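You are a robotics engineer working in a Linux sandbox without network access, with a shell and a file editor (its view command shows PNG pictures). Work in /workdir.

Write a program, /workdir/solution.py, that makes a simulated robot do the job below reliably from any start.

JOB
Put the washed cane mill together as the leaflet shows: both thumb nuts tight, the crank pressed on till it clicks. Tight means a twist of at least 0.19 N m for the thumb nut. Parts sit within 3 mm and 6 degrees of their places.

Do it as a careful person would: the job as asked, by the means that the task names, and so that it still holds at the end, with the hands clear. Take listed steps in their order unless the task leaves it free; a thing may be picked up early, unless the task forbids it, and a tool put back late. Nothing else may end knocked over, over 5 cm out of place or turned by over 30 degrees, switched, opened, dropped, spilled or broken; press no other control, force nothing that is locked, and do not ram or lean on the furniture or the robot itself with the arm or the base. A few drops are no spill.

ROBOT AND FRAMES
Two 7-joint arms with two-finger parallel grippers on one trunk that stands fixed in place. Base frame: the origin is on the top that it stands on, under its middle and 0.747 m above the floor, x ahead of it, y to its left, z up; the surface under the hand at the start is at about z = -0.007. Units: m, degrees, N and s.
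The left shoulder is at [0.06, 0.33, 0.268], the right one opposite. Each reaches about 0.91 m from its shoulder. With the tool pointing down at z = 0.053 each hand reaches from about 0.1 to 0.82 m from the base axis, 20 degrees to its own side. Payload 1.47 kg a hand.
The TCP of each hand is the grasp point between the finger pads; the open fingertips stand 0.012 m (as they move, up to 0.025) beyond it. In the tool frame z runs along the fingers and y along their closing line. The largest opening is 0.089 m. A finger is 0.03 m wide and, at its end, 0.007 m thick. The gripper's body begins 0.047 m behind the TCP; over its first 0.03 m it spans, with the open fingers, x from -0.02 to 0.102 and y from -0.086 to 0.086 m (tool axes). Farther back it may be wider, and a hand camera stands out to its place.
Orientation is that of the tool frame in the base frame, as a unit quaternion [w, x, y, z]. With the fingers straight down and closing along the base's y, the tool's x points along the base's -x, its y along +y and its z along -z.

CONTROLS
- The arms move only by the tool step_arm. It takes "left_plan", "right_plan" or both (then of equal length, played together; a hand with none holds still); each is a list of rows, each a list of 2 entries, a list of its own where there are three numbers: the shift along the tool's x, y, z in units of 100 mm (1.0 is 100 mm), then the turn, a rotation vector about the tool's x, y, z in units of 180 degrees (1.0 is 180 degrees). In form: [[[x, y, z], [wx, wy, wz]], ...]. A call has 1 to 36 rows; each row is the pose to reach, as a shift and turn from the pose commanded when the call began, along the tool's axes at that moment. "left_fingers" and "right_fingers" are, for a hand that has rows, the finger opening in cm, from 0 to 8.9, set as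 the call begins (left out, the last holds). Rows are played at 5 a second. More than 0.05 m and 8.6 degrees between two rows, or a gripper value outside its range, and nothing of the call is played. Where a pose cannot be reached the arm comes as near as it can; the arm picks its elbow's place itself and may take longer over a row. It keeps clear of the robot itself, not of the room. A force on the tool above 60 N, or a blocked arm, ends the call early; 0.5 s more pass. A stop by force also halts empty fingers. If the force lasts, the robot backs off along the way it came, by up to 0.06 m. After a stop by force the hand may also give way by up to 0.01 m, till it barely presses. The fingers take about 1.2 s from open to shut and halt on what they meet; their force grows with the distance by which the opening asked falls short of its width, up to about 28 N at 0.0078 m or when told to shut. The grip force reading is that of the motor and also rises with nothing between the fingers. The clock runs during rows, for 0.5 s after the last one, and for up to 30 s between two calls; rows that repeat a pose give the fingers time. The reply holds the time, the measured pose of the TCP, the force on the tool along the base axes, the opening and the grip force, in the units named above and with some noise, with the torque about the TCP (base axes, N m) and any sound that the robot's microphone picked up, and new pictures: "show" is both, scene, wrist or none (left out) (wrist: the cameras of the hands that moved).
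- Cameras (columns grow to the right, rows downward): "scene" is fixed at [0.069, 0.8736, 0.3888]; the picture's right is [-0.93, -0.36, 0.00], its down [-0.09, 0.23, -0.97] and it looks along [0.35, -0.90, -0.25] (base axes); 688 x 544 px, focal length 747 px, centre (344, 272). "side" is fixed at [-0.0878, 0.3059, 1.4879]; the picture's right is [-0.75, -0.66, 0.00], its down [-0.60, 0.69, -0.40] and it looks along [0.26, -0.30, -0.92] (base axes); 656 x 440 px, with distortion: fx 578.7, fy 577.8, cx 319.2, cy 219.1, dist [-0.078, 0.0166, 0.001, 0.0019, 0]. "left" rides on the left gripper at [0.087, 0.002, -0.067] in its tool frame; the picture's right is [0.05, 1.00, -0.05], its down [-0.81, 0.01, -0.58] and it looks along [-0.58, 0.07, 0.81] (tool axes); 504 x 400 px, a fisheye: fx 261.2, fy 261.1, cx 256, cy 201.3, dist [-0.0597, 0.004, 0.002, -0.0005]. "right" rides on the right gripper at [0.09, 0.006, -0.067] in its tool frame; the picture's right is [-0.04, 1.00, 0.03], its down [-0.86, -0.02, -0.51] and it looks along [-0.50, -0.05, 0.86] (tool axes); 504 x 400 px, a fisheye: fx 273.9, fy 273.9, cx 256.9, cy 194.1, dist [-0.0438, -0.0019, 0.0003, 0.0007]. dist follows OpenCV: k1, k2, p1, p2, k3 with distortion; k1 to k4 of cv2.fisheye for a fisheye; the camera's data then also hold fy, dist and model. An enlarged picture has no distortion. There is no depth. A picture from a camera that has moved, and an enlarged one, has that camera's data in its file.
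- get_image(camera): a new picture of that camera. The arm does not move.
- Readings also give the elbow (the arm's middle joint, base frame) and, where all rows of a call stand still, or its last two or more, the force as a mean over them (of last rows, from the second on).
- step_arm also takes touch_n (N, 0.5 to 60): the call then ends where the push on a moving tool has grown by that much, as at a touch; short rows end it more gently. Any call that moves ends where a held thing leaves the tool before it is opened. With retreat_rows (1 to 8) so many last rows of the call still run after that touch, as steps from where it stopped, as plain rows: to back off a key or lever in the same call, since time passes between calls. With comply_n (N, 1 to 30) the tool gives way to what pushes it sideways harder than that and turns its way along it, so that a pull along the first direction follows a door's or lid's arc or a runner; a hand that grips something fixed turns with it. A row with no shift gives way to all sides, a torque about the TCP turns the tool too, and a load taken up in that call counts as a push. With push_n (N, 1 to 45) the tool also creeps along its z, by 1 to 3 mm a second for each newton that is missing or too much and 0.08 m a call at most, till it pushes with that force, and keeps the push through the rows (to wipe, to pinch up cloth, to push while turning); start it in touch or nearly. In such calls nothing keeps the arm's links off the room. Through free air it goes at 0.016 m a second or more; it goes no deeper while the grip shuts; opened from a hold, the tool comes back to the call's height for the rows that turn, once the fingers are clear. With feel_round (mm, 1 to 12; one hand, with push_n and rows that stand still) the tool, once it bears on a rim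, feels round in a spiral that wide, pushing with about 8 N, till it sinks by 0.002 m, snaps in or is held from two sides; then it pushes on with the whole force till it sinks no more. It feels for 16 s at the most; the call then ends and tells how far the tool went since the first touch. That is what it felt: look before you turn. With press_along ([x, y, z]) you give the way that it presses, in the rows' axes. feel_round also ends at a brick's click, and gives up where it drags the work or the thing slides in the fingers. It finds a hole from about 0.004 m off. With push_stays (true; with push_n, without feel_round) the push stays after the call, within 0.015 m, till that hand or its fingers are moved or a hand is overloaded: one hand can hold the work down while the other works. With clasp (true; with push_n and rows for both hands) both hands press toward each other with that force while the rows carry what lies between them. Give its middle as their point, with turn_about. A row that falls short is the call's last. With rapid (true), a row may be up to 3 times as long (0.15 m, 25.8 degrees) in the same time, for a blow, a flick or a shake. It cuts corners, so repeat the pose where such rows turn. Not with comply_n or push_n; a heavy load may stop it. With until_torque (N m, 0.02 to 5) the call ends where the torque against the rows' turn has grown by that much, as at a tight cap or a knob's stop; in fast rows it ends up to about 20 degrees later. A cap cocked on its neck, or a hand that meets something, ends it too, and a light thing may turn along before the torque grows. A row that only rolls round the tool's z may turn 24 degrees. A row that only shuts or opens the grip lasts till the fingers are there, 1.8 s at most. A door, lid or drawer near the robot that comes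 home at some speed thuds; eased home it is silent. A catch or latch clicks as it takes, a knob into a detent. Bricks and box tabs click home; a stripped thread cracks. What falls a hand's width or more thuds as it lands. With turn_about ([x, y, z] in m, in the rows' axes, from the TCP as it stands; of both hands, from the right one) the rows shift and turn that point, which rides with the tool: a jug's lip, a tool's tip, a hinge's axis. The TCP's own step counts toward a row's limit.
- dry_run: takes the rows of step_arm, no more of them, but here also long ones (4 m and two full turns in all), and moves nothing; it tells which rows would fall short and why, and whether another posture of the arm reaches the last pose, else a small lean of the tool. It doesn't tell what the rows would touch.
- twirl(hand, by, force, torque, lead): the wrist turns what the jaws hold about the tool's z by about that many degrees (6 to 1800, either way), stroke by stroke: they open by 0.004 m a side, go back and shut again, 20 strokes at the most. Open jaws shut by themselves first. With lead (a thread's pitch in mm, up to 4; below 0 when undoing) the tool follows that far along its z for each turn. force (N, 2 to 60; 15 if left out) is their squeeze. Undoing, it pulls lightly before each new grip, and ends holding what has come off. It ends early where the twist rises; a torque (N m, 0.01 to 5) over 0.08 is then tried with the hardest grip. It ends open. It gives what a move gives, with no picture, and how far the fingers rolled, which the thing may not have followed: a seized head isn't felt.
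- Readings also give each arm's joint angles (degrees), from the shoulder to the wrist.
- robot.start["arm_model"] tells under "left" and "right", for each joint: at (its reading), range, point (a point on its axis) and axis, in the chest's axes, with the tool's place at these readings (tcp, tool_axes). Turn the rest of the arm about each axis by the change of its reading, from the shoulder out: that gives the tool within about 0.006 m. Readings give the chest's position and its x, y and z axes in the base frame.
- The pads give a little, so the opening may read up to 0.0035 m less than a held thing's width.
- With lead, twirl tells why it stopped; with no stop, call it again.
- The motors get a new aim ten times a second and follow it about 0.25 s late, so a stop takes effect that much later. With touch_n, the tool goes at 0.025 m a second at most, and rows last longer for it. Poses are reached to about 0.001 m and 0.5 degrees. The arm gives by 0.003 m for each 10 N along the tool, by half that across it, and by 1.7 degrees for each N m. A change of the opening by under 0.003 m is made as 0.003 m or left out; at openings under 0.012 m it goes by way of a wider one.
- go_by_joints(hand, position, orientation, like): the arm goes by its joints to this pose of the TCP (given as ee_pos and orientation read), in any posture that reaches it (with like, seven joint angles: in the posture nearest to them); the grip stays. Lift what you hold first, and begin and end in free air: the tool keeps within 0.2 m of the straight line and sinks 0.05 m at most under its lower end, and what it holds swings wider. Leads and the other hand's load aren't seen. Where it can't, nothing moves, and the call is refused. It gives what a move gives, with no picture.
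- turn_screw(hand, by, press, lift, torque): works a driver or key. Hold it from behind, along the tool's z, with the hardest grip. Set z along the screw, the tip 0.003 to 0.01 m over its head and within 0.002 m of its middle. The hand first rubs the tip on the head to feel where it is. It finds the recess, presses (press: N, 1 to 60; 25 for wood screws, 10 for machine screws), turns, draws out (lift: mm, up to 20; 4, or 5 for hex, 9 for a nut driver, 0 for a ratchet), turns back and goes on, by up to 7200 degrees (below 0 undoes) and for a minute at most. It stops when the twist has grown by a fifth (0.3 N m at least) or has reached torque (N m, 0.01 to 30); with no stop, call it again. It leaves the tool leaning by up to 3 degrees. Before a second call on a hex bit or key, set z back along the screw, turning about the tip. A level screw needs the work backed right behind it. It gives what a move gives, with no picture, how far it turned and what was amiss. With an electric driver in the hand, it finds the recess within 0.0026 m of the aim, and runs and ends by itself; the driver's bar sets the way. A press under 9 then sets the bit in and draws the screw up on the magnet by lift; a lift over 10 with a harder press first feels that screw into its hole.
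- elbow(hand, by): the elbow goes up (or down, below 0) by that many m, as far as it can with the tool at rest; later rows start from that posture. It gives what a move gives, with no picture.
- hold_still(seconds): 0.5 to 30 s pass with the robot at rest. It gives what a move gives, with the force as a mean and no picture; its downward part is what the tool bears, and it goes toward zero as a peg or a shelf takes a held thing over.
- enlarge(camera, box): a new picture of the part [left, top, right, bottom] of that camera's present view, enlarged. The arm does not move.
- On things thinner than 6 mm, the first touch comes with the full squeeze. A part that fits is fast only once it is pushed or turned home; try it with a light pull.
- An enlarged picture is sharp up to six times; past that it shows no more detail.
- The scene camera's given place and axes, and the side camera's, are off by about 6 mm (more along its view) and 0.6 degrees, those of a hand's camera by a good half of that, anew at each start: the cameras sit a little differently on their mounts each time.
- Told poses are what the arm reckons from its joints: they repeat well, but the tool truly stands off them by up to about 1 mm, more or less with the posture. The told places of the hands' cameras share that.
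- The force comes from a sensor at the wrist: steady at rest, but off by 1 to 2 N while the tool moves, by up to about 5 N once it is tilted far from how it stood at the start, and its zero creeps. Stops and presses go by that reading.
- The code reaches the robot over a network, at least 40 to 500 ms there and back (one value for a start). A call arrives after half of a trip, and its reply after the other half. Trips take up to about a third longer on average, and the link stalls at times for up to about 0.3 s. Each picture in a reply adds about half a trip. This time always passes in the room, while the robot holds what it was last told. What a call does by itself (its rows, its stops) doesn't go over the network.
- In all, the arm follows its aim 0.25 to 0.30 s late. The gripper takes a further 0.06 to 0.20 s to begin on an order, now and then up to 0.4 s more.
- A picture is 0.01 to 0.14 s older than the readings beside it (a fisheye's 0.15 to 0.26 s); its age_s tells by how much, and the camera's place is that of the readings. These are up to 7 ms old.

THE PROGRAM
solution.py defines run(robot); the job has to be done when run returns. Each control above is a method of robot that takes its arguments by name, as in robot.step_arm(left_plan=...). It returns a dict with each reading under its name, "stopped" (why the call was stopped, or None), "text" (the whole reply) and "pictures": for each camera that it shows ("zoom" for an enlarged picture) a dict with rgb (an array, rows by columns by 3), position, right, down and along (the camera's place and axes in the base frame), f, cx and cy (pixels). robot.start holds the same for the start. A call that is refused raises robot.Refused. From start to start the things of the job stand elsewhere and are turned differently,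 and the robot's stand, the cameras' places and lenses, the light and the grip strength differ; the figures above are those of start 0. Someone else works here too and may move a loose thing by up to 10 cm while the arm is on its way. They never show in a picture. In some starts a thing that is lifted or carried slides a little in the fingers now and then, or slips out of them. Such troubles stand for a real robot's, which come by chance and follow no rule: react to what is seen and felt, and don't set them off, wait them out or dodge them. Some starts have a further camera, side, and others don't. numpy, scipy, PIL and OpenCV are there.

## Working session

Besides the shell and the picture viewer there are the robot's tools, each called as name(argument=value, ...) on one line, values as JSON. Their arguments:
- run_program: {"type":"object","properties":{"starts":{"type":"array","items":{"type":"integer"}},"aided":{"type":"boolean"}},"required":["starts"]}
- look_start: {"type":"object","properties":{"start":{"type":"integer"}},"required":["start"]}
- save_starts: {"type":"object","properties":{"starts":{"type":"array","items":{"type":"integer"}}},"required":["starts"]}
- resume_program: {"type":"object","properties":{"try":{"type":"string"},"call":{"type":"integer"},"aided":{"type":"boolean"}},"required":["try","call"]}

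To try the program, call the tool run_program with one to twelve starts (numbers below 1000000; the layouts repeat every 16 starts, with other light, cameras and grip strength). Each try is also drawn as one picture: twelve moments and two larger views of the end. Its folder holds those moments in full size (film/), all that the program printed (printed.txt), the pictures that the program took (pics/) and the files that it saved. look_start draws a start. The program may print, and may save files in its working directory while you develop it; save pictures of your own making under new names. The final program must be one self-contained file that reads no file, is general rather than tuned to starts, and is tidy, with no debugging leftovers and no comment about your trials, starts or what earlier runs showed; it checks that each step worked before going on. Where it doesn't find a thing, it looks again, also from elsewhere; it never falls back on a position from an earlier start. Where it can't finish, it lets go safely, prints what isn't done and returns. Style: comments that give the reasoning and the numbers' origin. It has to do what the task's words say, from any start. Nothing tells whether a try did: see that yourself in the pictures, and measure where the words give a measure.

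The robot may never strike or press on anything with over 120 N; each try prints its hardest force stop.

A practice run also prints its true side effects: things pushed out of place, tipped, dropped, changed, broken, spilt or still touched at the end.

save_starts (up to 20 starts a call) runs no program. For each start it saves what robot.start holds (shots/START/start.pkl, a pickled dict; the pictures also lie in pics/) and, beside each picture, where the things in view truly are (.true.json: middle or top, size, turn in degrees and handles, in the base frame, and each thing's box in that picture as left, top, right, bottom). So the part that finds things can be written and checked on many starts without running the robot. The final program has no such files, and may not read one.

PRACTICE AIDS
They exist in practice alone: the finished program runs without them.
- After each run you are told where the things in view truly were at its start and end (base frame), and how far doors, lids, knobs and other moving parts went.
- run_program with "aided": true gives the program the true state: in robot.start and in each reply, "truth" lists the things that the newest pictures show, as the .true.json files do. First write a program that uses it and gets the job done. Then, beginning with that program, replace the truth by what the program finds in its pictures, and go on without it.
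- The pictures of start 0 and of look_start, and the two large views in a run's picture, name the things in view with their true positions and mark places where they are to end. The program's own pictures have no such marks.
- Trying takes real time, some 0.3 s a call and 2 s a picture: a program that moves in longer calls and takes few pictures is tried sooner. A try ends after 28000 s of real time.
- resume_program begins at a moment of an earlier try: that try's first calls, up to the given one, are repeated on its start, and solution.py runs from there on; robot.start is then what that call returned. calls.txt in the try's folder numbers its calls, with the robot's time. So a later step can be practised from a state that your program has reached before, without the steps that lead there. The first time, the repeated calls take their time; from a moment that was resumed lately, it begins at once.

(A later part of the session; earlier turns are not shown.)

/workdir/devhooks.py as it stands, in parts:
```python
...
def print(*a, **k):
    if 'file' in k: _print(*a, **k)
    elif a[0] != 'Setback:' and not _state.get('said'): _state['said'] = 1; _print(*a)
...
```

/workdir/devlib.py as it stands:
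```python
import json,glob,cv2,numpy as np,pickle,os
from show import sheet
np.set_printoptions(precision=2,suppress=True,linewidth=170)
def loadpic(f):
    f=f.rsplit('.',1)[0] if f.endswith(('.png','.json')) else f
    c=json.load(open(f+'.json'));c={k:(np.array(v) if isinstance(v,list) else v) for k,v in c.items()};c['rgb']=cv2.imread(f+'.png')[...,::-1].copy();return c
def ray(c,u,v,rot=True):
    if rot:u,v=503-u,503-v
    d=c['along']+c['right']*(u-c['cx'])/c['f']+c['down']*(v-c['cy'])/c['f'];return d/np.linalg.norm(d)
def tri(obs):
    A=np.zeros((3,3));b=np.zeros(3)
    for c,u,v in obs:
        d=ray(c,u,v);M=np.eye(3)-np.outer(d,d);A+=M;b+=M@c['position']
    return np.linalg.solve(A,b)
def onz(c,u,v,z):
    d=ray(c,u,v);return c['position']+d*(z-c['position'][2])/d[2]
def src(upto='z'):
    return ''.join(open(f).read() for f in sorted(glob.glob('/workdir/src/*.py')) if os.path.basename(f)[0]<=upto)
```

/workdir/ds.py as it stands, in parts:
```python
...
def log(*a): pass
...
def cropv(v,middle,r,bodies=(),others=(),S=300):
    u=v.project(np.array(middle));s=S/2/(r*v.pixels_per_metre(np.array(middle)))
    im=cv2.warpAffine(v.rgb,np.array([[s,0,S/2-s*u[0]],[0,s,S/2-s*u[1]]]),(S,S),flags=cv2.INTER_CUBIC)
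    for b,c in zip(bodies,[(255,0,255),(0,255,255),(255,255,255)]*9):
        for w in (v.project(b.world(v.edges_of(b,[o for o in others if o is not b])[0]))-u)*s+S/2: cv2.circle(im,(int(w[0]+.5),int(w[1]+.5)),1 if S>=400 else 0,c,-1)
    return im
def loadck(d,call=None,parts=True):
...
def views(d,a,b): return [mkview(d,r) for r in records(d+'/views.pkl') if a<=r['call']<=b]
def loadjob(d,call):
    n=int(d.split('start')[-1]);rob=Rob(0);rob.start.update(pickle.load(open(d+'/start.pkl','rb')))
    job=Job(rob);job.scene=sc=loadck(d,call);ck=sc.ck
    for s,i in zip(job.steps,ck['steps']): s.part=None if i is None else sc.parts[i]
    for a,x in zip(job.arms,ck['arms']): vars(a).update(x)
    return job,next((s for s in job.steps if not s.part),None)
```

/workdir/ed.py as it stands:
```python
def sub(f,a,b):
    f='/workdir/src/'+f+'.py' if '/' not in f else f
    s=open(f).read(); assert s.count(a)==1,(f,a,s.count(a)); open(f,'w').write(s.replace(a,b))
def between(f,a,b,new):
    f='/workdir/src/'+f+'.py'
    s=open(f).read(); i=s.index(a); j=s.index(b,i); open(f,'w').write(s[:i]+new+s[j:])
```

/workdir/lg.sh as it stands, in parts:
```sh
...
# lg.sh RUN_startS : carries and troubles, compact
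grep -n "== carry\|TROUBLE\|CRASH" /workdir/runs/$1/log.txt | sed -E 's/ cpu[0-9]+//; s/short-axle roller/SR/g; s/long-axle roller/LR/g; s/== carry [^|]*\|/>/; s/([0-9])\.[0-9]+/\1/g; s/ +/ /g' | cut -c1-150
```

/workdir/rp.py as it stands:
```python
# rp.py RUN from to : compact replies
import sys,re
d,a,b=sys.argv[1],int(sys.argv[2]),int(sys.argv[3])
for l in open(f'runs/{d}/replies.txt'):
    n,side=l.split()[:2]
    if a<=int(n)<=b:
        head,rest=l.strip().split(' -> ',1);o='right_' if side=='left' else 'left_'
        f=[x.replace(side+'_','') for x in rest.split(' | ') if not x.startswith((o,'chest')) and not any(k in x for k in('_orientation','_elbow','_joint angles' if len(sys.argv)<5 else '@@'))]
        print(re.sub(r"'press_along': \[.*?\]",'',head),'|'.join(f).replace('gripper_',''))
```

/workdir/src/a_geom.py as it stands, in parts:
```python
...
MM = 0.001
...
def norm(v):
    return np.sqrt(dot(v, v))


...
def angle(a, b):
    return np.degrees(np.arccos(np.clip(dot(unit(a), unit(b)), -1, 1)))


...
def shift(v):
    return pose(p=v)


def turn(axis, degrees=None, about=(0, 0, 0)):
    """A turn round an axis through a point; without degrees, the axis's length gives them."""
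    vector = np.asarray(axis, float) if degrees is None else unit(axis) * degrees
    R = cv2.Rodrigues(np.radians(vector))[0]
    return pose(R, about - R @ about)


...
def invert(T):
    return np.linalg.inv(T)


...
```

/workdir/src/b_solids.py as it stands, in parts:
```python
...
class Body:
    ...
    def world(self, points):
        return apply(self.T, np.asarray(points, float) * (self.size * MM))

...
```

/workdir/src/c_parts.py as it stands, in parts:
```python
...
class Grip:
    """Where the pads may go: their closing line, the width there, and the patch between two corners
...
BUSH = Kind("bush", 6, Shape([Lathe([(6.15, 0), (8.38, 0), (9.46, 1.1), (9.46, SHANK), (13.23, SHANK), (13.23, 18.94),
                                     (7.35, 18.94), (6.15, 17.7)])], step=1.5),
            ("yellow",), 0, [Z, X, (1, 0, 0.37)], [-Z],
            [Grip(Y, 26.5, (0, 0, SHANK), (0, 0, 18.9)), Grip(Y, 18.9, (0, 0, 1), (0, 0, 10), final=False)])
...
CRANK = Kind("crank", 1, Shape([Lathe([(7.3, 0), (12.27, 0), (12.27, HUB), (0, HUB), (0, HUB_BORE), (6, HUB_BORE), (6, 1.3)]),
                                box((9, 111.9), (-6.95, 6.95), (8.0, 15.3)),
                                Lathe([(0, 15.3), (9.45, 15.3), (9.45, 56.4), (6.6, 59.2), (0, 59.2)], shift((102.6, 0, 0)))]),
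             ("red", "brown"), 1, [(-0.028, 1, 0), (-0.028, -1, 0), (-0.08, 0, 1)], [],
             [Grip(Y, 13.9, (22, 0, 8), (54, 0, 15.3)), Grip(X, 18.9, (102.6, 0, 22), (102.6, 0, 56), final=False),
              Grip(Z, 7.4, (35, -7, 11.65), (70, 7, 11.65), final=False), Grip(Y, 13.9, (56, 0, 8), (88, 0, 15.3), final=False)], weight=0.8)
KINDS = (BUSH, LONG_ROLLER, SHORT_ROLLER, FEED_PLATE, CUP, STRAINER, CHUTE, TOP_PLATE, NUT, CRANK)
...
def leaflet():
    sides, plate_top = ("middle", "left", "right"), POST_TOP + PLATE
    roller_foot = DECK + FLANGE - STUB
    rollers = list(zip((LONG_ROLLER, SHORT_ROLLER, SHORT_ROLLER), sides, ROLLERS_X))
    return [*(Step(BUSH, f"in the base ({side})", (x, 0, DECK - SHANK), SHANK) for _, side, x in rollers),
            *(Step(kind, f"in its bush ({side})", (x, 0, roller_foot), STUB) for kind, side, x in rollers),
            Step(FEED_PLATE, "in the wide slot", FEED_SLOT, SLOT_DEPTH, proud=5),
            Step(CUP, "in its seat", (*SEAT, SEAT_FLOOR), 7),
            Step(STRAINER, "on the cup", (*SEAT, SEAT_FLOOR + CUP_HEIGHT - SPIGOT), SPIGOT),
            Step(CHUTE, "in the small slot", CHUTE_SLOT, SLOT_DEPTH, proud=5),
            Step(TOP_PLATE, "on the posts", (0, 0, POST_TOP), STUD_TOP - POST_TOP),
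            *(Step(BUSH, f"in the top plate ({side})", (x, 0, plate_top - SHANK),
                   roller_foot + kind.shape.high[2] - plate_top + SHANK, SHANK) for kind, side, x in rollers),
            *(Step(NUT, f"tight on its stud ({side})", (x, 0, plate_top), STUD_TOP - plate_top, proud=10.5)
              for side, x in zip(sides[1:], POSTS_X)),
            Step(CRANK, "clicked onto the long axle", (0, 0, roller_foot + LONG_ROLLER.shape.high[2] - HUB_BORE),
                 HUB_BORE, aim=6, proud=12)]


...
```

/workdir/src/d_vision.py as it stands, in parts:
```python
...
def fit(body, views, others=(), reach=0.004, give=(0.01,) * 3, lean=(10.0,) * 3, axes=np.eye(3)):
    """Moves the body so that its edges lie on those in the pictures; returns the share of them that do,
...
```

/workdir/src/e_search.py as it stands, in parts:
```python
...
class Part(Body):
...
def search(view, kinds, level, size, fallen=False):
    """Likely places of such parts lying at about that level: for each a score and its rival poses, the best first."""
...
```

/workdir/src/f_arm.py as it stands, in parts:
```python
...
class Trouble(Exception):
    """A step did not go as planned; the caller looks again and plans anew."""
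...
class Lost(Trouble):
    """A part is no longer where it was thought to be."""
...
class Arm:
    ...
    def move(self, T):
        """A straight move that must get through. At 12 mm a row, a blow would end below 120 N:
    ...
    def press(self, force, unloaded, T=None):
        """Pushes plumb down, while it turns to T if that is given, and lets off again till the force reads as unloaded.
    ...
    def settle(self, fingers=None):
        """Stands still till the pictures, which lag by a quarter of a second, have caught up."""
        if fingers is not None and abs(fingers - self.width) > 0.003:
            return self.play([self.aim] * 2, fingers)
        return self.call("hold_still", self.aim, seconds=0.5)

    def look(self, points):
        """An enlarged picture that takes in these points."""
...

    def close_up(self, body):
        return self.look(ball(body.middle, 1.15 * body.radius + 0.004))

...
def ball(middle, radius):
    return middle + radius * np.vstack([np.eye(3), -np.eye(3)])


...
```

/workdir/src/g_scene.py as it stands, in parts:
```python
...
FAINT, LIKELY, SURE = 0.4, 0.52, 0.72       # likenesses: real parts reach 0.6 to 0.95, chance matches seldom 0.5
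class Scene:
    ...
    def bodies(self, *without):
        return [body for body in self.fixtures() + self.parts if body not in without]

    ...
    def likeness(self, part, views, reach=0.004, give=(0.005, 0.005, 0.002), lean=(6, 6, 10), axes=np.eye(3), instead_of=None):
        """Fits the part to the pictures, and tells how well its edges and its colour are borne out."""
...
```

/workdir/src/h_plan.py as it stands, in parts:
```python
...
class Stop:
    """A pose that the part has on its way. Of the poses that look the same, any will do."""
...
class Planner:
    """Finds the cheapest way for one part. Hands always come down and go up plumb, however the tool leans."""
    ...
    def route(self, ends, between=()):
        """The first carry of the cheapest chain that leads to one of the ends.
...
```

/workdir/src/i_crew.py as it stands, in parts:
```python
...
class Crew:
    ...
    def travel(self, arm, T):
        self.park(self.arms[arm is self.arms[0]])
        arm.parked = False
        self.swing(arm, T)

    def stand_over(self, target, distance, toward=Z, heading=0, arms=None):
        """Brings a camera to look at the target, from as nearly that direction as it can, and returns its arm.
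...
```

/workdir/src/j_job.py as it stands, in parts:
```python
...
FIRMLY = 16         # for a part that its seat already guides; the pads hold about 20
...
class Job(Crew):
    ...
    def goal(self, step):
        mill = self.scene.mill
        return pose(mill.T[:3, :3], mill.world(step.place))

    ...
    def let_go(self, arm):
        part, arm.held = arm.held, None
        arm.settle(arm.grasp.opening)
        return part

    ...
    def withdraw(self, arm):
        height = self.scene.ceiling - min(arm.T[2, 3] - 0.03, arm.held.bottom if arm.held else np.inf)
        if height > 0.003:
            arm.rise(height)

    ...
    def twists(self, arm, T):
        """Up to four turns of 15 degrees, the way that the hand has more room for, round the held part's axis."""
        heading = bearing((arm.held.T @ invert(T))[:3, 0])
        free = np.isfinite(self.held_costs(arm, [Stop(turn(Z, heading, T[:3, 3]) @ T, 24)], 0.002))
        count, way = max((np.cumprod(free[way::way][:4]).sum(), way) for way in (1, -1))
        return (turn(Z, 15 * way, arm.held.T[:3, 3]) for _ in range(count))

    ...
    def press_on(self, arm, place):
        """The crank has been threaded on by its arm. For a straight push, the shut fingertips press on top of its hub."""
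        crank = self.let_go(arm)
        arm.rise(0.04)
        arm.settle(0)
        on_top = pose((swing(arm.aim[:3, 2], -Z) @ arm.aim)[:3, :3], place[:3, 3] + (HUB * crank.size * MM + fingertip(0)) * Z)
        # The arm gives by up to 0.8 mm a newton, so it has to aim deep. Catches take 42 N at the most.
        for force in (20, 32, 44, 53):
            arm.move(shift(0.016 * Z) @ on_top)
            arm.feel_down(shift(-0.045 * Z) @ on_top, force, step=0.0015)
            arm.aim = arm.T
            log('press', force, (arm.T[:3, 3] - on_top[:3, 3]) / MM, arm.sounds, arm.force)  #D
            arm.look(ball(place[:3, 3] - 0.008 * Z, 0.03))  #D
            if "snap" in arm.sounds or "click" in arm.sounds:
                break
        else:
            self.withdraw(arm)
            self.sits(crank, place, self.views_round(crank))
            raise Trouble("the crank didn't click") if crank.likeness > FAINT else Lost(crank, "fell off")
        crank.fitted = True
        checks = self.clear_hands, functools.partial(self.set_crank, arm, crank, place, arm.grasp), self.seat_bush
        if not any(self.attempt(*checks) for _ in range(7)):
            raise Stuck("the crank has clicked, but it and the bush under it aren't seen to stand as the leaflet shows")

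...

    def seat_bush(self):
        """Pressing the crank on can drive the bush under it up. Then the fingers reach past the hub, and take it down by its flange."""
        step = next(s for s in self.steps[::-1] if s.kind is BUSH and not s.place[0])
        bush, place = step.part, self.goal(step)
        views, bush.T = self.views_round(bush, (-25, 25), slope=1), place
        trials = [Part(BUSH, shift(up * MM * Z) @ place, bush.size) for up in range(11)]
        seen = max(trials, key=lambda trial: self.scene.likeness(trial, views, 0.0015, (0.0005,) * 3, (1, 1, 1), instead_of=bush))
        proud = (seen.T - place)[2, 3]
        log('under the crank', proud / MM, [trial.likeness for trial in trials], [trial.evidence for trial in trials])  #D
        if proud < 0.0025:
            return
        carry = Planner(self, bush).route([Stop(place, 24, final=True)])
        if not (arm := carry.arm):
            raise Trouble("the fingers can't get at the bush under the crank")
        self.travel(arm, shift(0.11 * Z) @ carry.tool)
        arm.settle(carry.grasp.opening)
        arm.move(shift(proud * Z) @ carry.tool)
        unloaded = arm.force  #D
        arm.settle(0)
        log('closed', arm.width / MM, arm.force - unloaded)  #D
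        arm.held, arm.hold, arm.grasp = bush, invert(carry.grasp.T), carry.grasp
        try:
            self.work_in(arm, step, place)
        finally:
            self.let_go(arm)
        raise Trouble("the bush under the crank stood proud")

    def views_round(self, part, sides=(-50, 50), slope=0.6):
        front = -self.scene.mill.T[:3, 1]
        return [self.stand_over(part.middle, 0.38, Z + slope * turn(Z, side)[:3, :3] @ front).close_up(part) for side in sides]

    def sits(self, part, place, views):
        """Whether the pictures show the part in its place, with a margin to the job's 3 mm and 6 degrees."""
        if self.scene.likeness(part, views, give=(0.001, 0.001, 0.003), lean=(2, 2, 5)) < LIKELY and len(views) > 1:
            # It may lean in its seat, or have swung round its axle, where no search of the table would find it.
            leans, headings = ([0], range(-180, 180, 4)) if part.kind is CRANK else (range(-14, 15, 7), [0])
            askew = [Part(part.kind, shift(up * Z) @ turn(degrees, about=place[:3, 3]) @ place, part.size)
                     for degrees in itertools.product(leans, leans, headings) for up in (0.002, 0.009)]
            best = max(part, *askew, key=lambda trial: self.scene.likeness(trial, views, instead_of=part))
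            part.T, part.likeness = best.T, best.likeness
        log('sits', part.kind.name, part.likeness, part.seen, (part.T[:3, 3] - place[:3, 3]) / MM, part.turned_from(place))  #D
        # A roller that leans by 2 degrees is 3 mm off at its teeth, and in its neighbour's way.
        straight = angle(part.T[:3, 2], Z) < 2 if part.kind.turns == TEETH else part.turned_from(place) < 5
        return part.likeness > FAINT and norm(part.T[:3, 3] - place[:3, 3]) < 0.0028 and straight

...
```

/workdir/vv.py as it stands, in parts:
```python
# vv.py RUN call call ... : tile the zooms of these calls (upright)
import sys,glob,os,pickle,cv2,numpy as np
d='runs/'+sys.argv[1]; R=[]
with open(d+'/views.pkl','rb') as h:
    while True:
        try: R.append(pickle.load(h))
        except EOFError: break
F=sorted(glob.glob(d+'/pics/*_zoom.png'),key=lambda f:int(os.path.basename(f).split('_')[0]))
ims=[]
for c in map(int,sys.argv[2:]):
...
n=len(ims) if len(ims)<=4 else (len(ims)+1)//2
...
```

```bash
cd /workdir && export OPENBLAS_NUM_THREADS=1 && python3 vv.py 038_start9 315 318 324 327 && cp v/a.png v/b.png && python3 vv.py 037_start16 1161 1165 1168 1186 && python3 -c "
import cv2,numpy as np
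cv2.imwrite('v/a.png',np.vstack([cv2.imread('v/b.png'),cv2.imread('v/a.png')]))"; python3 rp.py 038_start9 316 323 | sed 's/|[a-z]* joints allow[^|]*//' | cut -c1-230; python3 rp.py 037_start16 1166 1173 | sed 's/|[a-z]* joints allow[^|]*//' | cut -c1-230; grep -n "HUB" src/c_parts.py | head -3 | cut -c1-150
```

```text
316 right step_arm {'touch_n': 8} t: 563.1|ee_pos: [0.3297, 0.0839, 0.2096]|ft_force: [0.5, -0.1, -1.2]|torque: [0.06, 0.06, -0.01]|width: 0.0152|force: 28.2
317 right step_arm {'touch_n': 6} t: 566.9|ee_pos: [0.3299, 0.0837, 0.1951]|ft_force: [0.6, -0.2, -1.1]|torque: [0.04, 0.03, -0.01]|width: 0.0152|force: 28.1
319 right step_arm {'right_fingers': 1.9928050192273146} t: 568.6|ee_pos: [0.3294, 0.0842, 0.1951]|ft_force: [0.1, 0.4, 0.3]|mean force: [0.33, 0.16, 0.04]|torque: [-0.07, 0.0, -0.01]|width: 0.0204|force: 0.1
320 right step_arm {} t: 570.4|ee_pos: [0.3292, 0.0838, 0.2353]|ft_force: [0.5, -0.3, -0.3]|torque: [0.04, 0.06, -0.02]|width: 0.0204|force: 0.1
321 right step_arm {'right_fingers': 0.0} t: 571.9|ee_pos: [0.3292, 0.0838, 0.2352]|ft_force: [0.5, -0.4, -0.2]|mean force: [0.46, -0.32, -0.24]|torque: [0.06, 0.07, -0.02]|width: 0.0|force: 20.1
322 right step_arm {'touch_n': 8} t: 574.3|ee_pos: [0.331, 0.1168, 0.2231]|ft_force: [0.0, -0.7, 3.8]|torque: [0.11, 0.03, -0.01]|width: 0.0|force: 21.7
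323 right step_arm {'touch_n': 20} t: 577.6|ee_pos: [0.3322, 0.1208, 0.2232]|ft_force: [0.5, -0.2, 1.9]|torque: [0.04, 0.03, -0.01]|width: 0.0|force: 20.7|stopped in row 13 (right hand): the force on the tool changed by as much as
1166 left step_arm {'touch_n': 8} t: 2528.6|ee_pos: [0.3245, -0.1772, 0.2125]|ft_force: [-0.7, 1.2, -0.4]|torque: [-0.14, -0.1, 0.03]|width: 0.0155|force: 28.1
1167 left step_arm {'touch_n': 6} t: 2532.4|ee_pos: [0.3248, -0.1772, 0.1985]|ft_force: [-0.6, 0.9, -0.8]|torque: [-0.09, -0.09, 0.02]|width: 0.0155|force: 27.7
1169 left step_arm {'left_fingers': 2.0344828234982764} t: 2534.2|ee_pos: [0.3258, -0.1764, 0.1973]|ft_force: [-0.8, 1.3, -0.4]|mean force: [-1.18, 0.76, 0.28]|torque: [-0.17, -0.09, 0.0]|width: 0.0205|force: 0.8
1170 left step_arm {} t: 2536.0|ee_pos: [0.3247, -0.1769, 0.2381]|ft_force: [-0.8, 0.9, 0.8]|torque: [-0.15, -0.1, 0.01]|width: 0.0201|force: 0.0|heard: thud
1171 left step_arm {'left_fingers': 0.0} t: 2537.6|ee_pos: [0.3246, -0.177, 0.2379]|ft_force: [-0.9, 1.0, 0.7]|mean force: [-0.71, 0.98, 0.83]|torque: [-0.17, -0.13, 0.01]|width: 0.0|force: 21.7
1172 left step_arm {'touch_n': 8} t: 2540.4|ee_pos: [0.3313, -0.1376, 0.2202]|ft_force: [-0.5, 0.7, 1.2]|torque: [-0.12, -0.07, 0.02]|width: 0.0|force: 21.2
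1173 left step_arm {'touch_n': 20} t: 2546.0|ee_pos: [0.3312, -0.1388, 0.1989]|ft_force: [-0.7, 0.6, 1.0]|torque: [-0.11, -0.11, 0.01]|width: 0.0|force: 21.4|stopped in row 24 (left hand): the force on the tool changed by as much 
11:SLOT_DEPTH, HUB, HUB_BORE, BOARD, TEETH = 14.05, 21.5, 17.5, 5.7, 14
103:CRANK = Kind("crank", 1, Shape([Lathe([(7.3, 0), (12.27, 0), (12.27, HUB), (0, HUB), (0, HUB_BORE), (6, HUB_BORE), (6, 1.3)]),
138:            Step(CRANK, "clicked onto the long axle", (0, 0, roller_foot + LONG_ROLLER.shape.high[2] - HUB_BORE),
```

View /workdir/v/a.png

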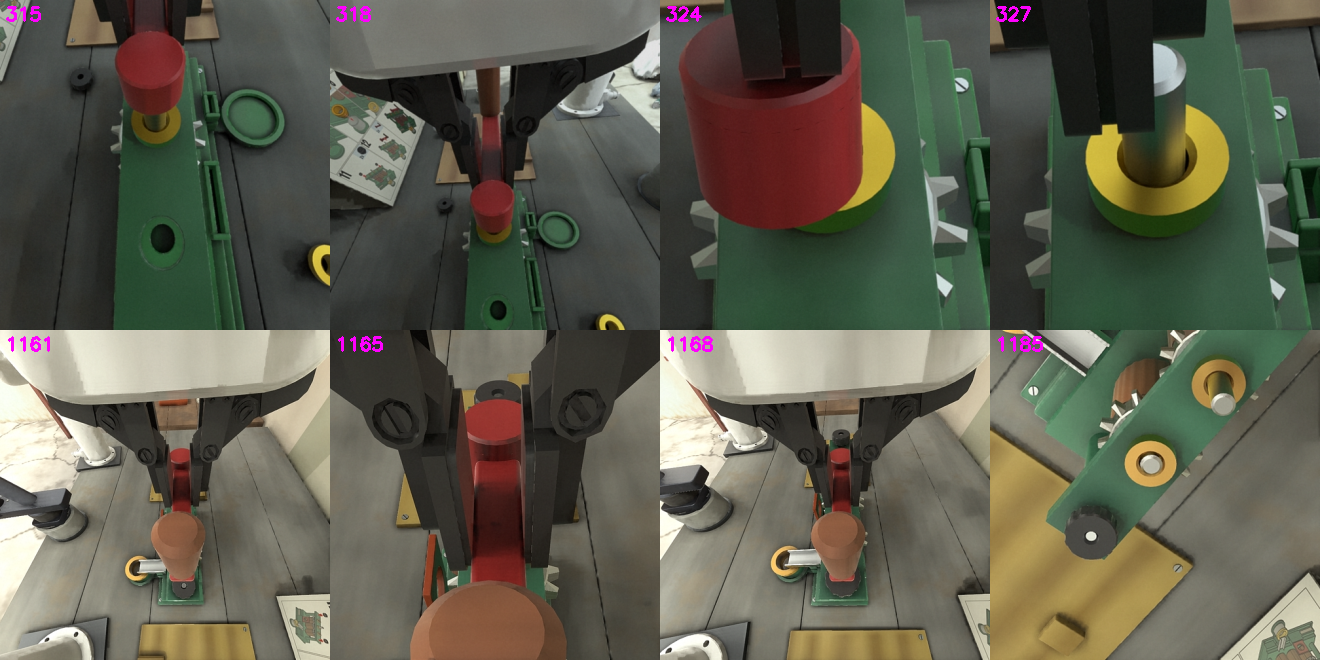

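```bash
cd /workdir; for d in runs/03[678]_*; do echo -n "$(basename $d): "; awk '/carry crank.*final/{f=1} f' $d/log.txt | grep "\] in \|press \|host\|closed\|sits crank" | sed -E 's/^\[[^]]*\] //; s/ +/ /g; s/^(in [-0-9.]+).*/\1/; s/^(closed [0-9.]+).*/\1/; s/^press ([0-9]+) \[ ?[-0-9.]+ [-0-9.]+ ([-0-9.]+) ?\] ?(heard: [a-z]+)?.*/p\1:\2 \3/; s/^host ([0-9.]+) .*/h\1/; s/^sits crank [0-9.]+ [0-9]+ \[ ?[-0-9.]+ [-0-9.]+ ([-0-9.]+).*/S\1/; s/heard: //' | tr '\n' ' ' | cut -c1-170; echo; done
```

```text
036_start101: 
036_start103: closed 14.8 h0.98 in -5.44 p20:0.88 snap S-1.38 

036_start27: closed 15.7 h1.0 in -6.45 p20:0.59  p32:-0.51 snap S-1.52 

036_start30: closed 15.6 h0.0 in -5.95 p20:1.41  p32:0.21 snap S-1.87 

036_start43: 
036_start9: 
037_start101: closed 15.9 h1.0 in -5.83 p20:1.85  p32:1.95  p44:0.85 snap S-1.57 

037_start14: closed 15.7 h0.0 in -6.0 p20:3.67  p32:3.77  p44:1.67 snap S-0.73 

037_start16: closed 15.5 closed 19.5 closed 15.5 h0.0 in -5.27 p20:-5.02 thud p32:-4.82 thud p44:-4.92 thud p53:-4.62 thud S6.35 closed 19.5 closed 15.5 h0.0 in -6.17 p20:1.98  p32:0.

037_start20: closed 15.6 h0.0 in -5.67 p20:-0.35 snap S-1.55 

037_start22: closed 15.2 h0.95 in -6.56 p20:0.91 snap S-0.81 

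037_start28: 
037_start43: closed 16.0 h0.9 in -6.44 p20:2.64  p32:2.34  p44:2.64  p53:1.14 snap S1.11 

037_start9: closed 15.2 h0.88 in -5.89 p20:1.99  p32:1.99  p44:0.89 snap S-0.31 

038_start14: closed 15.7 h0.78 in -5.51 p20:1.98  p32:1.08 snap S-1.19 closed 27.3 in 0.69 S-1.4 S-1.52 S-1.02 S-1.2 

038_start20: closed 15.6 h0.77 in -5.99 p20:0.41 snap S-1.92 S-2.24 S-2.02 S-2.15 

038_start22: closed 15.2 h0.77 in -6.04 p20:1.09 snap S-1.24 S-1.76 S-1.9 S-1.3 

038_start9: closed 15.2 h0.82 in -5.86 p20:18.57  p32:4.47 thud p44:-3.93 thud p53:-3.93 thud S9.97 closed 7.8 closed 18.9 closed 15.2 h0.82 in -5.66 p20:2.27  p32:2.17  p44:1.07 sna
```

```bash
cd /workdir && export OPENBLAS_NUM_THREADS=1 && cat > t_tmp.py <<'E'
from ds import *
import re
rows=[]
for s in (9,20,22,14):
    d=f'runs/038_start{s}'
    C=[int(re.search(r' c(\d+) ',l).group(1)) for l in open(d+'/log.txt') if 'under the crank' in l and 'TROUBLE' not in l]
    sc=loadck(d,C[0]); P=sc.mill.world((0,0,150)); ims=[]
    for c in ([C[i] for i in (0,1,2,3,4,-1)] if s==9 else C):
        v=views(d,c-3,c)[-1]
        im=np.ascontiguousarray(cropv(v,P,.022,S=220)[::-1,::-1]); cv2.putText(im,f'{s}:{c}',(5,20),0,.6,(255,0,255),2); ims.append(im)
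    while len(ims)<6: ims.append(0*ims[0])
    rows.append(np.hstack(ims[:6]))
cv2.imwrite('v/a.png',np.vstack(rows)[...,::-1])
E
python3 t_tmp.py
```

```text
(no output)
```

View /workdir/v/a.png

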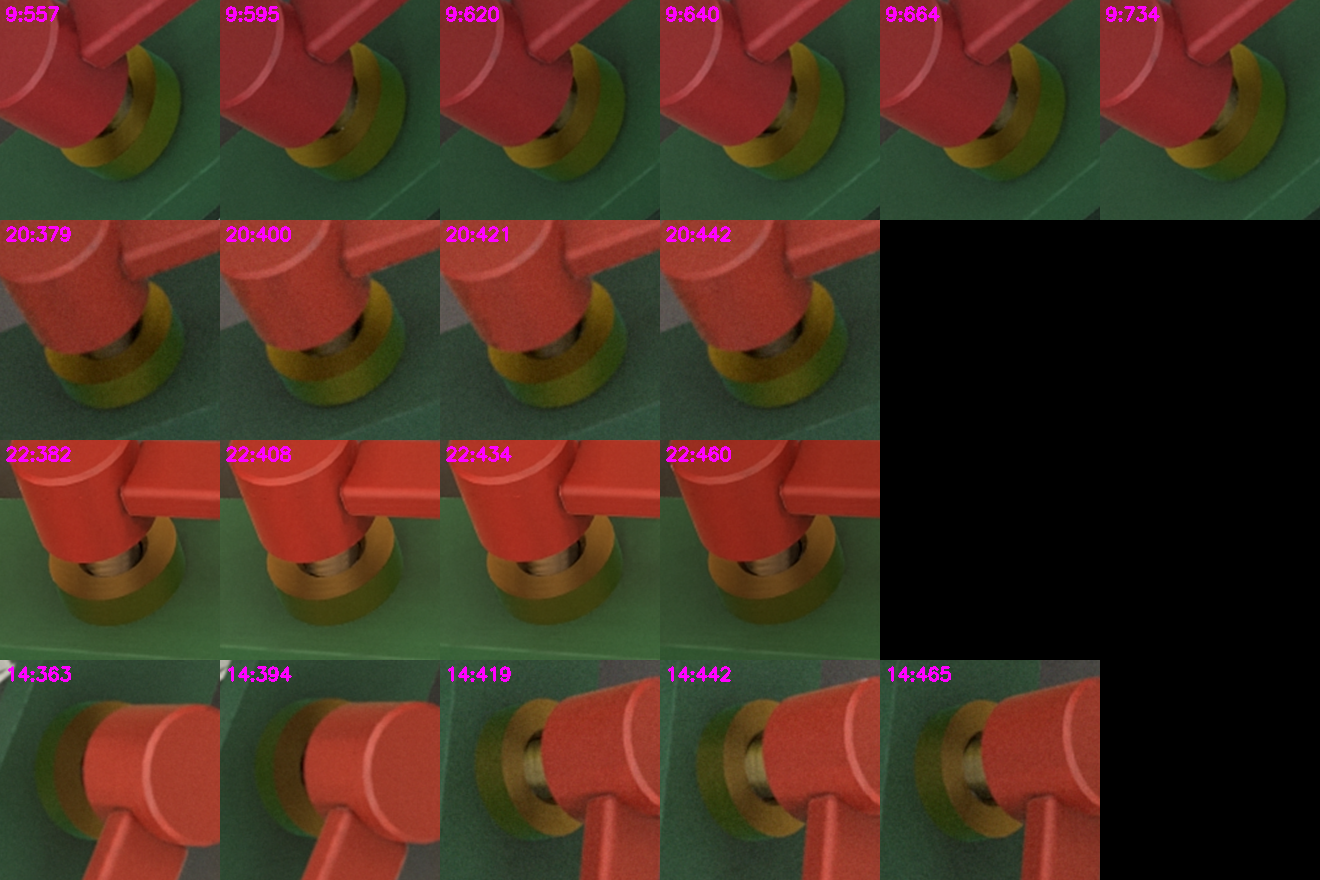

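```bash
cd /workdir && export OPENBLAS_NUM_THREADS=1 && for s in 9 14; do awk '/under the crank/{f=1} f' runs/038_start$s/log.txt | grep "\] in \|firm\|closed\|pressed\|under the crank [0-9]" | sed -E 's/ cpu[0-9]+//; s/^\[[0-9]+s //; s/ +/ /g' | cut -c1-75 | head -16; done; cat > t_up.py <<'E'
from ds import *
import re
np.set_printoptions(precision=1,suppress=True)
for d in sys.argv[1:]:
  d='runs/'+d
  C=[int(re.search(r' c(\d+) ',l).group(1)) for l in open(d+'/log.txt') if 'under the crank' in l and 'TROUBLE' not in l]
  for c in C:
    job,step=loadjob(d,c); sc=job.scene; job.steps=leaflet()
    V=views(d,c-12,c)[-2:]
    crank=next(p for p in sc.parts if p.kind is CRANK); crank.T=job.goal(job.steps[-1]); crank.fitted=True
    place=job.goal(job.steps[11]); bush=min((p for p in sc.parts if p.kind is BUSH),key=lambda p:norm(p.T[:3,3]-place[:3,3]))
    out=[]
    for up in (0,3,6,9):
        t=Part(BUSH,shift(up*MM*Z)@place,bush.size)
        sc.likeness(t,V,0.003,(0.0007,0.0007,0.004),(1,1,1),instead_of=bush)
        out.append('%s:%.2f/%d'%((invert(place)@t.T)[:3,3]/MM,t.likeness,t.evidence))
    print(d[-7:],c,[int(angle(v.eye-bush.middle,Z)) for v in V],*out)
E
python3 t_up.py 038_start9 038_start20 038_start22 038_start14 | sed 's/  */ /g'
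```

```text
c557] under the crank 1.63 [0.09 0.94 0.93 0.94 0.93 0.91 0.39 0.4 0.36 0.5
c595] under the crank 3.52 [0.92 0.94 0.92 0.93 0.95 0.73 0.07 0.1 0.32 0.5
c599] closed 26.3 [ 1.7 -0.5 0.4]
c600] pressed 16 [331.4 118.2 167.3] [-2.2 -3.8 15.1] [-0.06 0.16 0. ]
c604] firm 0.0 -0.2
c620] under the crank 2.06 [0.91 0.93 0.95 0.92 0.92 0.92 0.06 0.14 0.53 0.
c640] under the crank 4.31 [0.88 0.93 0.92 0.91 0.93 0.95 0.06 0.09 0.3 0.5
c644] closed 26.3 [0.2 0.1 0.5]
c645] pressed 16 [331.1 117.8 167.4] [-2.7 -4.5 16.1] [-0.14 0.12 -0.01]
c649] firm 0.0 -0.2
c664] under the crank 2.81 [0.91 0.94 0.94 0.96 0.93 0.96 0.06 0.13 0.56 0.
c668] closed 25.5 [1. 0.2 0.2]
c669] pressed 16 [331.4 117.8 167.2] [-2.2 -3.8 14.8] [-0.19 0.15 0.02]
c674] firm 0.0 -0.3
c689] under the crank 2.01 [0.91 0.95 0.96 0.94 0.93 0.38 0.08 0.13 0.55 0.
c709] under the crank 4.33 [0.92 0.94 0.92 0.91 0.93 0.96 0.05 0.1 0.33 0.5
c363] under the crank 3.2 [0.85 0.91 0.92 0.93 0.95 0.36 0.07 0.51 0.52 0.5
c370] closed 27.3 [ 0.2 -0.1 0.4]
c371] pressed 16 [346.9 -50.2 174.4] [-4.3 -4.2 14.9] [-0.1 0.14 -0.03]
c374] firm 0.0 2.89
c375] in 0.69 [-0.22 -0.17 -0.5 ]
c394] under the crank 2.33 [0.91 0.93 0.94 0.94 0.35 0.34 0.31 0.51 0.52 0.
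c419] under the crank 0.88 [0.89 0.9 0.89 0.89 0.45 0.12 0.31 0.51 0.53 0.5
c442] under the crank 1.62 [0.89 0.91 0.92 0.89 0.45 0.08 0.31 0.34 0.54 0.
c465] under the crank 0.26 [0.91 0.89 0.9 0.9 0.1 0.11 0.31 0.52 0.56 0.57 
_start9 557 [30, 45] [0.3 0.4 3. ]:0.81/68 [0.3 0.3 3.1]:0.91/125 [0.3 0.2 3.4]:0.93/118 [ 0.6 0.3 10.9]:0.59/46
_start9 595 [30, 45] [0.8 0.2 2.1]:0.85/74 [0.8 0.1 2.3]:0.93/127 [1.1 0.2 9.7]:0.94/76 [1.1 0.1 9.9]:0.64/60
_start9 620 [30, 45] [0.7 0.2 2.1]:0.89/83 [0.7 0.1 2.3]:0.97/136 [0.8 0.3 9.6]:0.50/8 [0.8 0.2 9.8]:0.51/18
_start9 640 [30, 45] [0.8 0.2 2.2]:0.88/80 [0.8 0.2 2.5]:0.95/130 [0.8 0.2 2.6]:0.93/118 [0.9 0.3 9.9]:0.51/18
_start9 664 [30, 45] [0.7 0.1 2.1]:0.85/78 [0.7 0.1 2.3]:0.94/131 [0.8 0.2 9.6]:0.50/6 [0.8 0.2 9.7]:0.52/18
_start9 689 [30, 45] [0.6 0.2 1.8]:0.87/78 [0.6 0.2 2. ]:0.94/131 [0.7 0.4 9.2]:0.51/12 [ 0.7 0.2 10.5]:0.43/-2
_start9 709 [30, 45] [0.9 0.1 2.3]:0.87/80 [0.9 0.1 2.5]:0.94/131 [1. 0.2 9.9]:0.61/34 [ 1. 0. 11.]:0.44/-2
_start9 734 [30, 45] [0.8 0.3 1.8]:0.89/83 [0.7 0.3 2.2]:0.93/131 [0.8 0.2 2.6]:0.48/46 [ 0.9 0.2 10.4]:0.43/-2
start20 379 [15, 45] [-0. -0.1 1.2]:0.88/70 [-0.1 -0.1 1.4]:0.92/120 [-0. -0.1 8.8]:0.54/20 [-0. -0.2 10.5]:0.42/-2
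start20 400 [15, 45] [0. 0.2 1.3]:0.92/77 [-0. 0.3 1.5]:0.93/122 [0. 0.3 8.8]:0.49/8 [-0. 0.2 10.7]:0.44/0
start20 421 [15, 45] [ 0.2 -0.1 0.9]:0.91/75 [ 0.2 -0. 1.2]:0.92/120 [ 0.2 -0.1 8.5]:0.51/14 [ 0.2 -0.2 10.6]:0.40/-10
start20 442 [15, 45] [ 0.2 -0.1 1.1]:0.92/76 [ 0.2 -0.1 1.3]:0.91/120 [ 0.2 -0.1 8.5]:0.49/9 [ 0.1 -0.2 10.6]:0.42/-8
start22 382 [30, 45] [0.2 0.4 0.4]:0.91/83 [0.2 0.4 0.6]:0.88/119 [0.1 0.5 7.9]:0.54/21 [0.1 0.4 9.9]:0.43/8
start22 408 [30, 45] [-0.1 0.4 0.5]:0.91/85 [-0.1 0.4 0.6]:0.89/123 [-0.2 0.5 8. ]:0.54/21 [-0.2 0.4 10. ]:0.44/4
start22 434 [30, 45] [-0. 0.3 0.7]:0.90/83 [-0. 0.4 0.9]:0.88/119 [-0. 0.4 8.3]:0.53/19 [-0. 0.3 8.4]:0.54/24
start22 460 [30, 45] [0.1 0.4 0.7]:0.91/85 [0.1 0.4 0.9]:0.86/117 [0.1 0.4 8.2]:0.56/29 [0.1 0.4 8.3]:0.55/28
start14 363 [44, 29] [-0.1 0.3 1.1]:0.89/77 [-0. 0.4 1.3]:0.96/126 [-0. 0.4 8.8]:0.50/6 [-0.1 0.3 9. ]:0.52/10
start14 394 [45, 29] [-0.4 0.3 0.5]:0.91/80 [-0.4 0.3 0.7]:0.92/123 [-0.4 0.3 8.2]:0.49/8 [-0.4 0.3 8.3]:0.51/9
start14 419 [45, 44] [-0.6 0.3 0.6]:0.89/96 [-0.6 0.4 0.6]:0.91/135 [-0.6 0.4 8.3]:0.47/0 [-0.7 0.3 8.3]:0.51/7
start14 442 [45, 44] [-0.4 0.2 0.9]:0.89/94 [-0.4 0.2 1. ]:0.89/129 [-0.5 0.3 8.6]:0.47/0 [-0.5 0.2 8.7]:0.52/9
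start14 465 [45, 44] [-0.3 0.1 0.7]:0.90/98 [-0.3 0.1 0.8]:0.92/140 [-0.3 0.1 8.4]:0.48/2 [-0.3 0.1 8.4]:0.52/11
```

```bash
cd /workdir && export OPENBLAS_NUM_THREADS=1 && cat > t_up2.py <<'E'
from ds import *
import re
np.set_printoptions(precision=1,suppress=True)
for d in sys.argv[1:]:
    d='runs/'+d
    L=[l for l in open(d+'/log.txt') if 'sits crank' in l]
    c=int(re.search(r' c(\d+) ',L[-1]).group(1))
    job,step=loadjob(d,c); sc=job.scene
    V=views(d,c-12,c)[-2:]
    crank=next(p for p in sc.parts if p.kind is CRANK); crank.T=job.goal(step); crank.fitted=True
    job.sits(crank,job.goal(step),V)
    out=[]
    for s in job.steps[11:14]:
        place=job.goal(s); T=[Part(BUSH,shift(up*MM*Z)@place,s.part.size) for up in (1,3,5,7,9)]
        for t in T: sc.likeness(t,V,0.003,(0.0007,0.0007,0.004),(1,1,1),instead_of=s.part)
        t=max(T,key=lambda t:t.evidence)
        out.append('%s:%.2f/%d/%d'%((invert(place)@t.T)[:3,3]/MM,t.support,t.evidence,t.seen))
    print(d[5:],*out)
E
python3 t_up2.py 037_start9 037_start43 037_start101 037_start14 037_start16 037_start20 037_start22 036_start30 036_start27 036_start103 | sed 's/  */ /g'
```

```text
037_start9 [-0.7 0.3 10.1]:0.82/62/84 [0. 0.1 0.8]:0.87/84/108 [ 0.1 -0. 1.1]:0.90/96/112
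037_start43 [0.5 0.4 1.5]:0.86/90/112 [-0.3 0.1 6.2]:1.00/8/8 [-0.2 -0. 0.7]:0.82/92/134
037_start101 [0.3 0.7 1.1]:0.77/69/101 [ 0.3 -0. 0.6]:0.96/75/79 [0.2 0.3 1.3]:0.84/79/105
037_start14 [0.4 0.6 1.6]:0.81/70/104 [-0. 0.1 1.7]:0.83/24/30 [-0.3 0.1 1.6]:0.82/87/117
037_start16 [1. 0.5 1.5]:0.87/79/99 [-0. 0.4 2.5]:0.92/78/86 [0.8 0.5 2.4]:0.78/75/105
037_start20 [-0.6 0.1 1.4]:0.88/87/105 [-0.1 0.1 1.4]:0.90/104/124 [-0. 0.1 1.3]:0.94/109/119
037_start22 [0.4 0.5 1.3]:0.93/93/103 [0.1 0.1 0.1]:0.92/106/116 [0.3 0.3 1.1]:0.94/108/118
036_start30 [0.4 0.7 0.3]:0.83/76/104 [0. 0.2 1.3]:0.79/14/18 [-0.1 0.6 0.6]:0.77/74/114
036_start27 [ 0.3 0.1 -0.1]:0.87/87/105 [-0.2 -0.3 -0.1]:0.75/13/21 [ 0.3 -0.5 -0.3]:0.72/61/107
036_start103 [-0.3 0.2 0.7]:0.90/85/99 [-0.1 -0.1 0.6]:0.85/89/111 [-0.1 -0.5 0.7]:0.95/99/107
```

```bash
cd /workdir && export OPENBLAS_NUM_THREADS=1 && cat > e1.py <<'E'
from ed import *
between('j_job','''    def seat_bush(self''','''    def sits(self''','''    def seat_bush(self):
        """Under the push on the crank, the middle bush may roll round to where it binds, and be squeezed up out of its hole.
        Its neighbours tell how high it should be. The fingers reach past the hub for its flange, and twist it down again."""
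        steps = [step for step in self.steps if step.kind is BUSH][3:]
        bush, place, heights, weights = steps[0].part, self.goal(steps[0]), [], []
        bush.T = place
        views = self.views_round(bush, (-25, 25), slope=1, radius=0.07)
        for step in steps:
            trials = [Part(BUSH, shift(up * MM * Z) @ self.goal(step), bush.size) for up in range(1, 10, 2)]
            for trial in trials:
                fit(trial, views, self.scene.bodies(step.part), 0.003, (0.0007, 0.0007, 0.004), (1, 1, 1))
            best = max(trials, key=lambda trial: trial.evidence)
            heights.append(best.T[2, 3])
            weights.append(max(best.evidence, 1) ** 2)
        proud = heights[0] - np.average(heights[1:], weights=weights[1:])
        log('under the crank', proud / MM, (heights - place[2, 3]) / MM, np.sqrt(weights))  #D
        if proud < 0.0018:
            return
        carry = Planner(self, bush).route([Stop(place, 24, final=True)])
        if not (arm := carry.arm):
            raise Trouble("the fingers can't get at the bush under the crank")
        self.travel(arm, shift(0.11 * Z) @ carry.tool)
        arm.settle(carry.grasp.opening)
        arm.move(shift(proud * Z) @ carry.tool)
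        unloaded = arm.force
        arm.held, arm.hold, arm.grasp = bush, invert(carry.grasp.T), carry.grasp
        try:
            arm.settle(0)
            for twist in itertools.islice(self.twists(arm, place), 3):
                log('twist', arm.width / MM, (bush.T - place)[2, 3] / MM)  #D
                arm.press(4, unloaded, twist @ arm.aim)
            arm.press(FIRMLY, unloaded)
            log('firm', (bush.T - place)[2, 3] / MM)  #D
        finally:
            self.let_go(arm)
        raise Trouble("the bush under the crank stood proud")

    def views_round(self, part, sides=(-50, 50), slope=0.6, radius=0):
        front = -self.scene.mill.T[:3, 1]
        return [self.stand_over(part.middle, 0.38, Z + slope * turn(Z, side)[:3, :3] @ front).close_up(part, radius) for side in sides]

''')
sub('f_arm','''    def close_up(self, body):
        return self.look(ball(body.middle, 1.15 * body.radius + 0.004))''','''    def close_up(self, body, radius=0):
        return self.look(ball(body.middle, radius or 1.15 * body.radius + 0.004))''')
sub('c_parts','HUB_BORE, aim=6, proud=12)','HUB_BORE, aim=1.5, proud=9)')
sub('c_parts','[Grip(Y, 13.9, (22, 0, 8)','[Grip(Y, 15.1, (22, 0, 8)')
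sub('c_parts','Grip(Y, 13.9, (56, 0, 8)','Grip(Y, 15.1, (56, 0, 8)')
between('j_job','''            if "snap" in arm.sounds or''','''        crank.fitted = True''','''            clicked = "snap" in arm.sounds or "click" in arm.sounds
            # The catch holds the hub 1 to 4 mm high; the bare axle's end lies 4 mm low.
            if clicked or not -0.003 < (arm.T - on_top)[2, 3] < 0.012:
                break
        if not clicked:
            self.withdraw(arm)
            self.sits(crank, place, self.views_round(crank))
            raise Trouble("the crank didn't click") if crank.likeness > FAINT else Lost(crank, "fell off")
''')
E
python3 e1.py; sed -n '/def press_on/,/def set_crank/p' src/j_job.py; grep -h "closed" runs/03[5678]_*/log.txt | grep "for 1[34]\.[0-9]" | awk '{print $5,$7}' | tr '\n' ';'
```

```text
    def press_on(self, arm, place):
        """The crank has been threaded on by its arm. For a straight push, the shut fingertips press on top of its hub."""
        crank = self.let_go(arm)
        arm.rise(0.04)
        arm.settle(0)
        on_top = pose((swing(arm.aim[:3, 2], -Z) @ arm.aim)[:3, :3], place[:3, 3] + (HUB * crank.size * MM + fingertip(0)) * Z)
        # The arm gives by up to 0.8 mm a newton, so it has to aim deep. Catches take 42 N at the most.
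        for force in (20, 32, 44, 53):
            arm.move(shift(0.016 * Z) @ on_top)
            arm.feel_down(shift(-0.045 * Z) @ on_top, force, step=0.0015)
            arm.aim = arm.T
            log('press', force, (arm.T[:3, 3] - on_top[:3, 3]) / MM, arm.sounds, arm.force)  #D
            arm.look(ball(place[:3, 3] - 0.008 * Z, 0.03))  #D
            clicked = "snap" in arm.sounds or "click" in arm.sounds
            # The catch holds the hub 1 to 4 mm high; the bare axle's end lies 4 mm low.
            if clicked or not -0.003 < (arm.T - on_top)[2, 3] < 0.012:
                break
        if not clicked:
            self.withdraw(arm)
            self.sits(crank, place, self.views_round(crank))
            raise Trouble("the crank didn't click") if crank.likeness > FAINT else Lost(crank, "fell off")
        crank.fitted = True
        checks = self.clear_hands, functools.partial(self.set_crank, arm, crank, place, arm.grasp), self.seat_bush
        if not any(self.attempt(*checks) for _ in range(7)):
            raise Stuck("the crank has clicked, but it and the bush under it aren't seen to stand as the leaflet shows")

    def set_crank(self, arm, crank, place, grasp):
14.8 13.59;15.7 14.54;15.6 14.3;15.9 14.55;15.7 14.27;15.5 14.34;15.5 14.34;15.5 14.34;15.6 14.15;15.2 13.83;16.0 14.47;15.2 13.92;15.7 14.26;15.6 14.16;15.2 13.84;15.2 13.93;15.2 13.93;
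```

```bash
cd /workdir && export OPENBLAS_NUM_THREADS=1 && sed -n '191,206p;378,400p;479,495p' runs/037_start16/log.txt | grep -v home | sed -E 's/ cpu[0-9]+//; s/^\[[0-9]+s //; s/ +/ /g; s/== carry [^|]*\|/>/' | cut -c1-130; python3 vv.py 037_start16 384 413 448 738
```

```text
c375] > feed plate [ 333.77 -520.95 34.01] right cost 5.81 w 47.1 lean 0.0 0.08 final
c380] review strainer 0.25 was 0.91 [ 0.71 0.17 -0.07]
c384] locate feed plate 0.36 157 [ 0.04 -0.49 0.07] tilt 0.1 z 5.18
c384] TROUBLE the feed plate isn't where it was seen
c400] found feed plate 0.77 [ 334. -520.33 34.27] tilt 178.76
c413] locate feed plate 0.4 545 [ 0.06 -0.94 -0.22] tilt 179.9 z 5.17
c413] TROUBLE the feed plate isn't where it was seen
c429] found feed plate 0.63 [ 334.09 -520.54 34.61] tilt 178.61
c442] locate feed plate 0.45 548 [-0.23 -0.63 -0.68] tilt 179.86 z 5.01
c442] TROUBLE the feed plate looks different from near by
c442] > feed plate [ 333.77 -521.28 33.64] right cost 6.16 w 47.1 lean 0.13 0.08 final
c450] locate feed plate 0.9 155 [ 0.65 -0.05 0.88] tilt 0.35 z 5.6
c452] locate feed plate 0.96 191 [-0.77 0.04 -0.44] tilt 0.4 z 5.18
c455] closed 48.8 for 48.61 [0. 0.1 0.5]
c723] > bush [463.58 -31.62 2.16] right cost 26.86 w 18.9 lean 29.96 60.0 [0.15 0.1 0.01]
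c727] locate bush 0.81 219 [-0.39 -0.43 -0.21] tilt 179.8 z -0.66
c729] locate bush 0.77 198 [-0.08 0.15 -0.06] tilt 179.88 z -0.69
c732] closed 22.1 for 19.5 [ 0.5 -0.9 2.2]
c734] hold 0.73 100 [ 0.31 -0.25 -0.23] [-0.32 0.38 0.75]
c738] hold 0.77 83 [-1.25 0.19 4.53] [ 0.4 -4.27 -0.79]
c738] TROUBLE the bush can't be put there as it is held
c742] hold 0.76 82 [-0.01 0.05 -0.06] [ 0.09 0.01 -0.17]
c746] hold 0.75 83 [-0.02 0.04 -0.04] [ 0.04 0.01 -0.07]
c748] down [ 0.42 0.5 -5.68] [ 1.1 -1.8 4.9]
c753] via 2 7.07
c763] locate bush 0.2 552 [ 1.04 1.01 -0.28] tilt 96.8 z -0.71
c763] TROUBLE the bush isn't where it was seen
c778] found bush 0.71 [146.24 101.89 3.35] tilt 70.17
c781] via 2 8.0
c791] locate bush 0.86 479 [0. 0.08 0.44] tilt 70.42 z -1.22
c791] > bush [146.24 101.97 3.79] left cost 14.26 w 26.5 lean 25.42 45.0 [ 0.48 -0.14 -0.01]
c921] > thumb nut [ 441.48 -615.27 0.39] right cost 29.71 w 28.2 lean 60.28 150.0 [0.16 0.01 0.01]
c925] locate thumb nut 0.74 156 [-0.63 -0.07 0.11] tilt 179.73 z -0.19
c927] locate thumb nut 0.64 151 [-0.08 -0. 0.22] tilt 177.98 z -0.39
c930] closed 28.7 for 29.1 [ 1.5 0.2 -1.2]
c932] hold 0.56 130 [-0.1 0.06 0.24] [ 0.02 -1.29 0.16]
c936] hold 0.62 127 [-0.01 -0.01 0.76] [ 0.06 -1.26 0.44]
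c941] hold 0.64 127 [-0.46 -0. 0.38] [ 0.06 -0.3 0.44]
c943] down [-0.29 -0.26 -0.33] [ 0.7 -0.6 1. ]
c945] via 2 8.0
c949] via 2 4.52
c959] locate thumb nut 0.76 414 [ 2.14 0.88 -0.44] tilt 90.26 z -0.48
c959] > thumb nut [161.86 0.62 6.23] left cost 16.19 w 28.2 lean 30.26 60.0 [ 0.46 0.38 -0.01]
```

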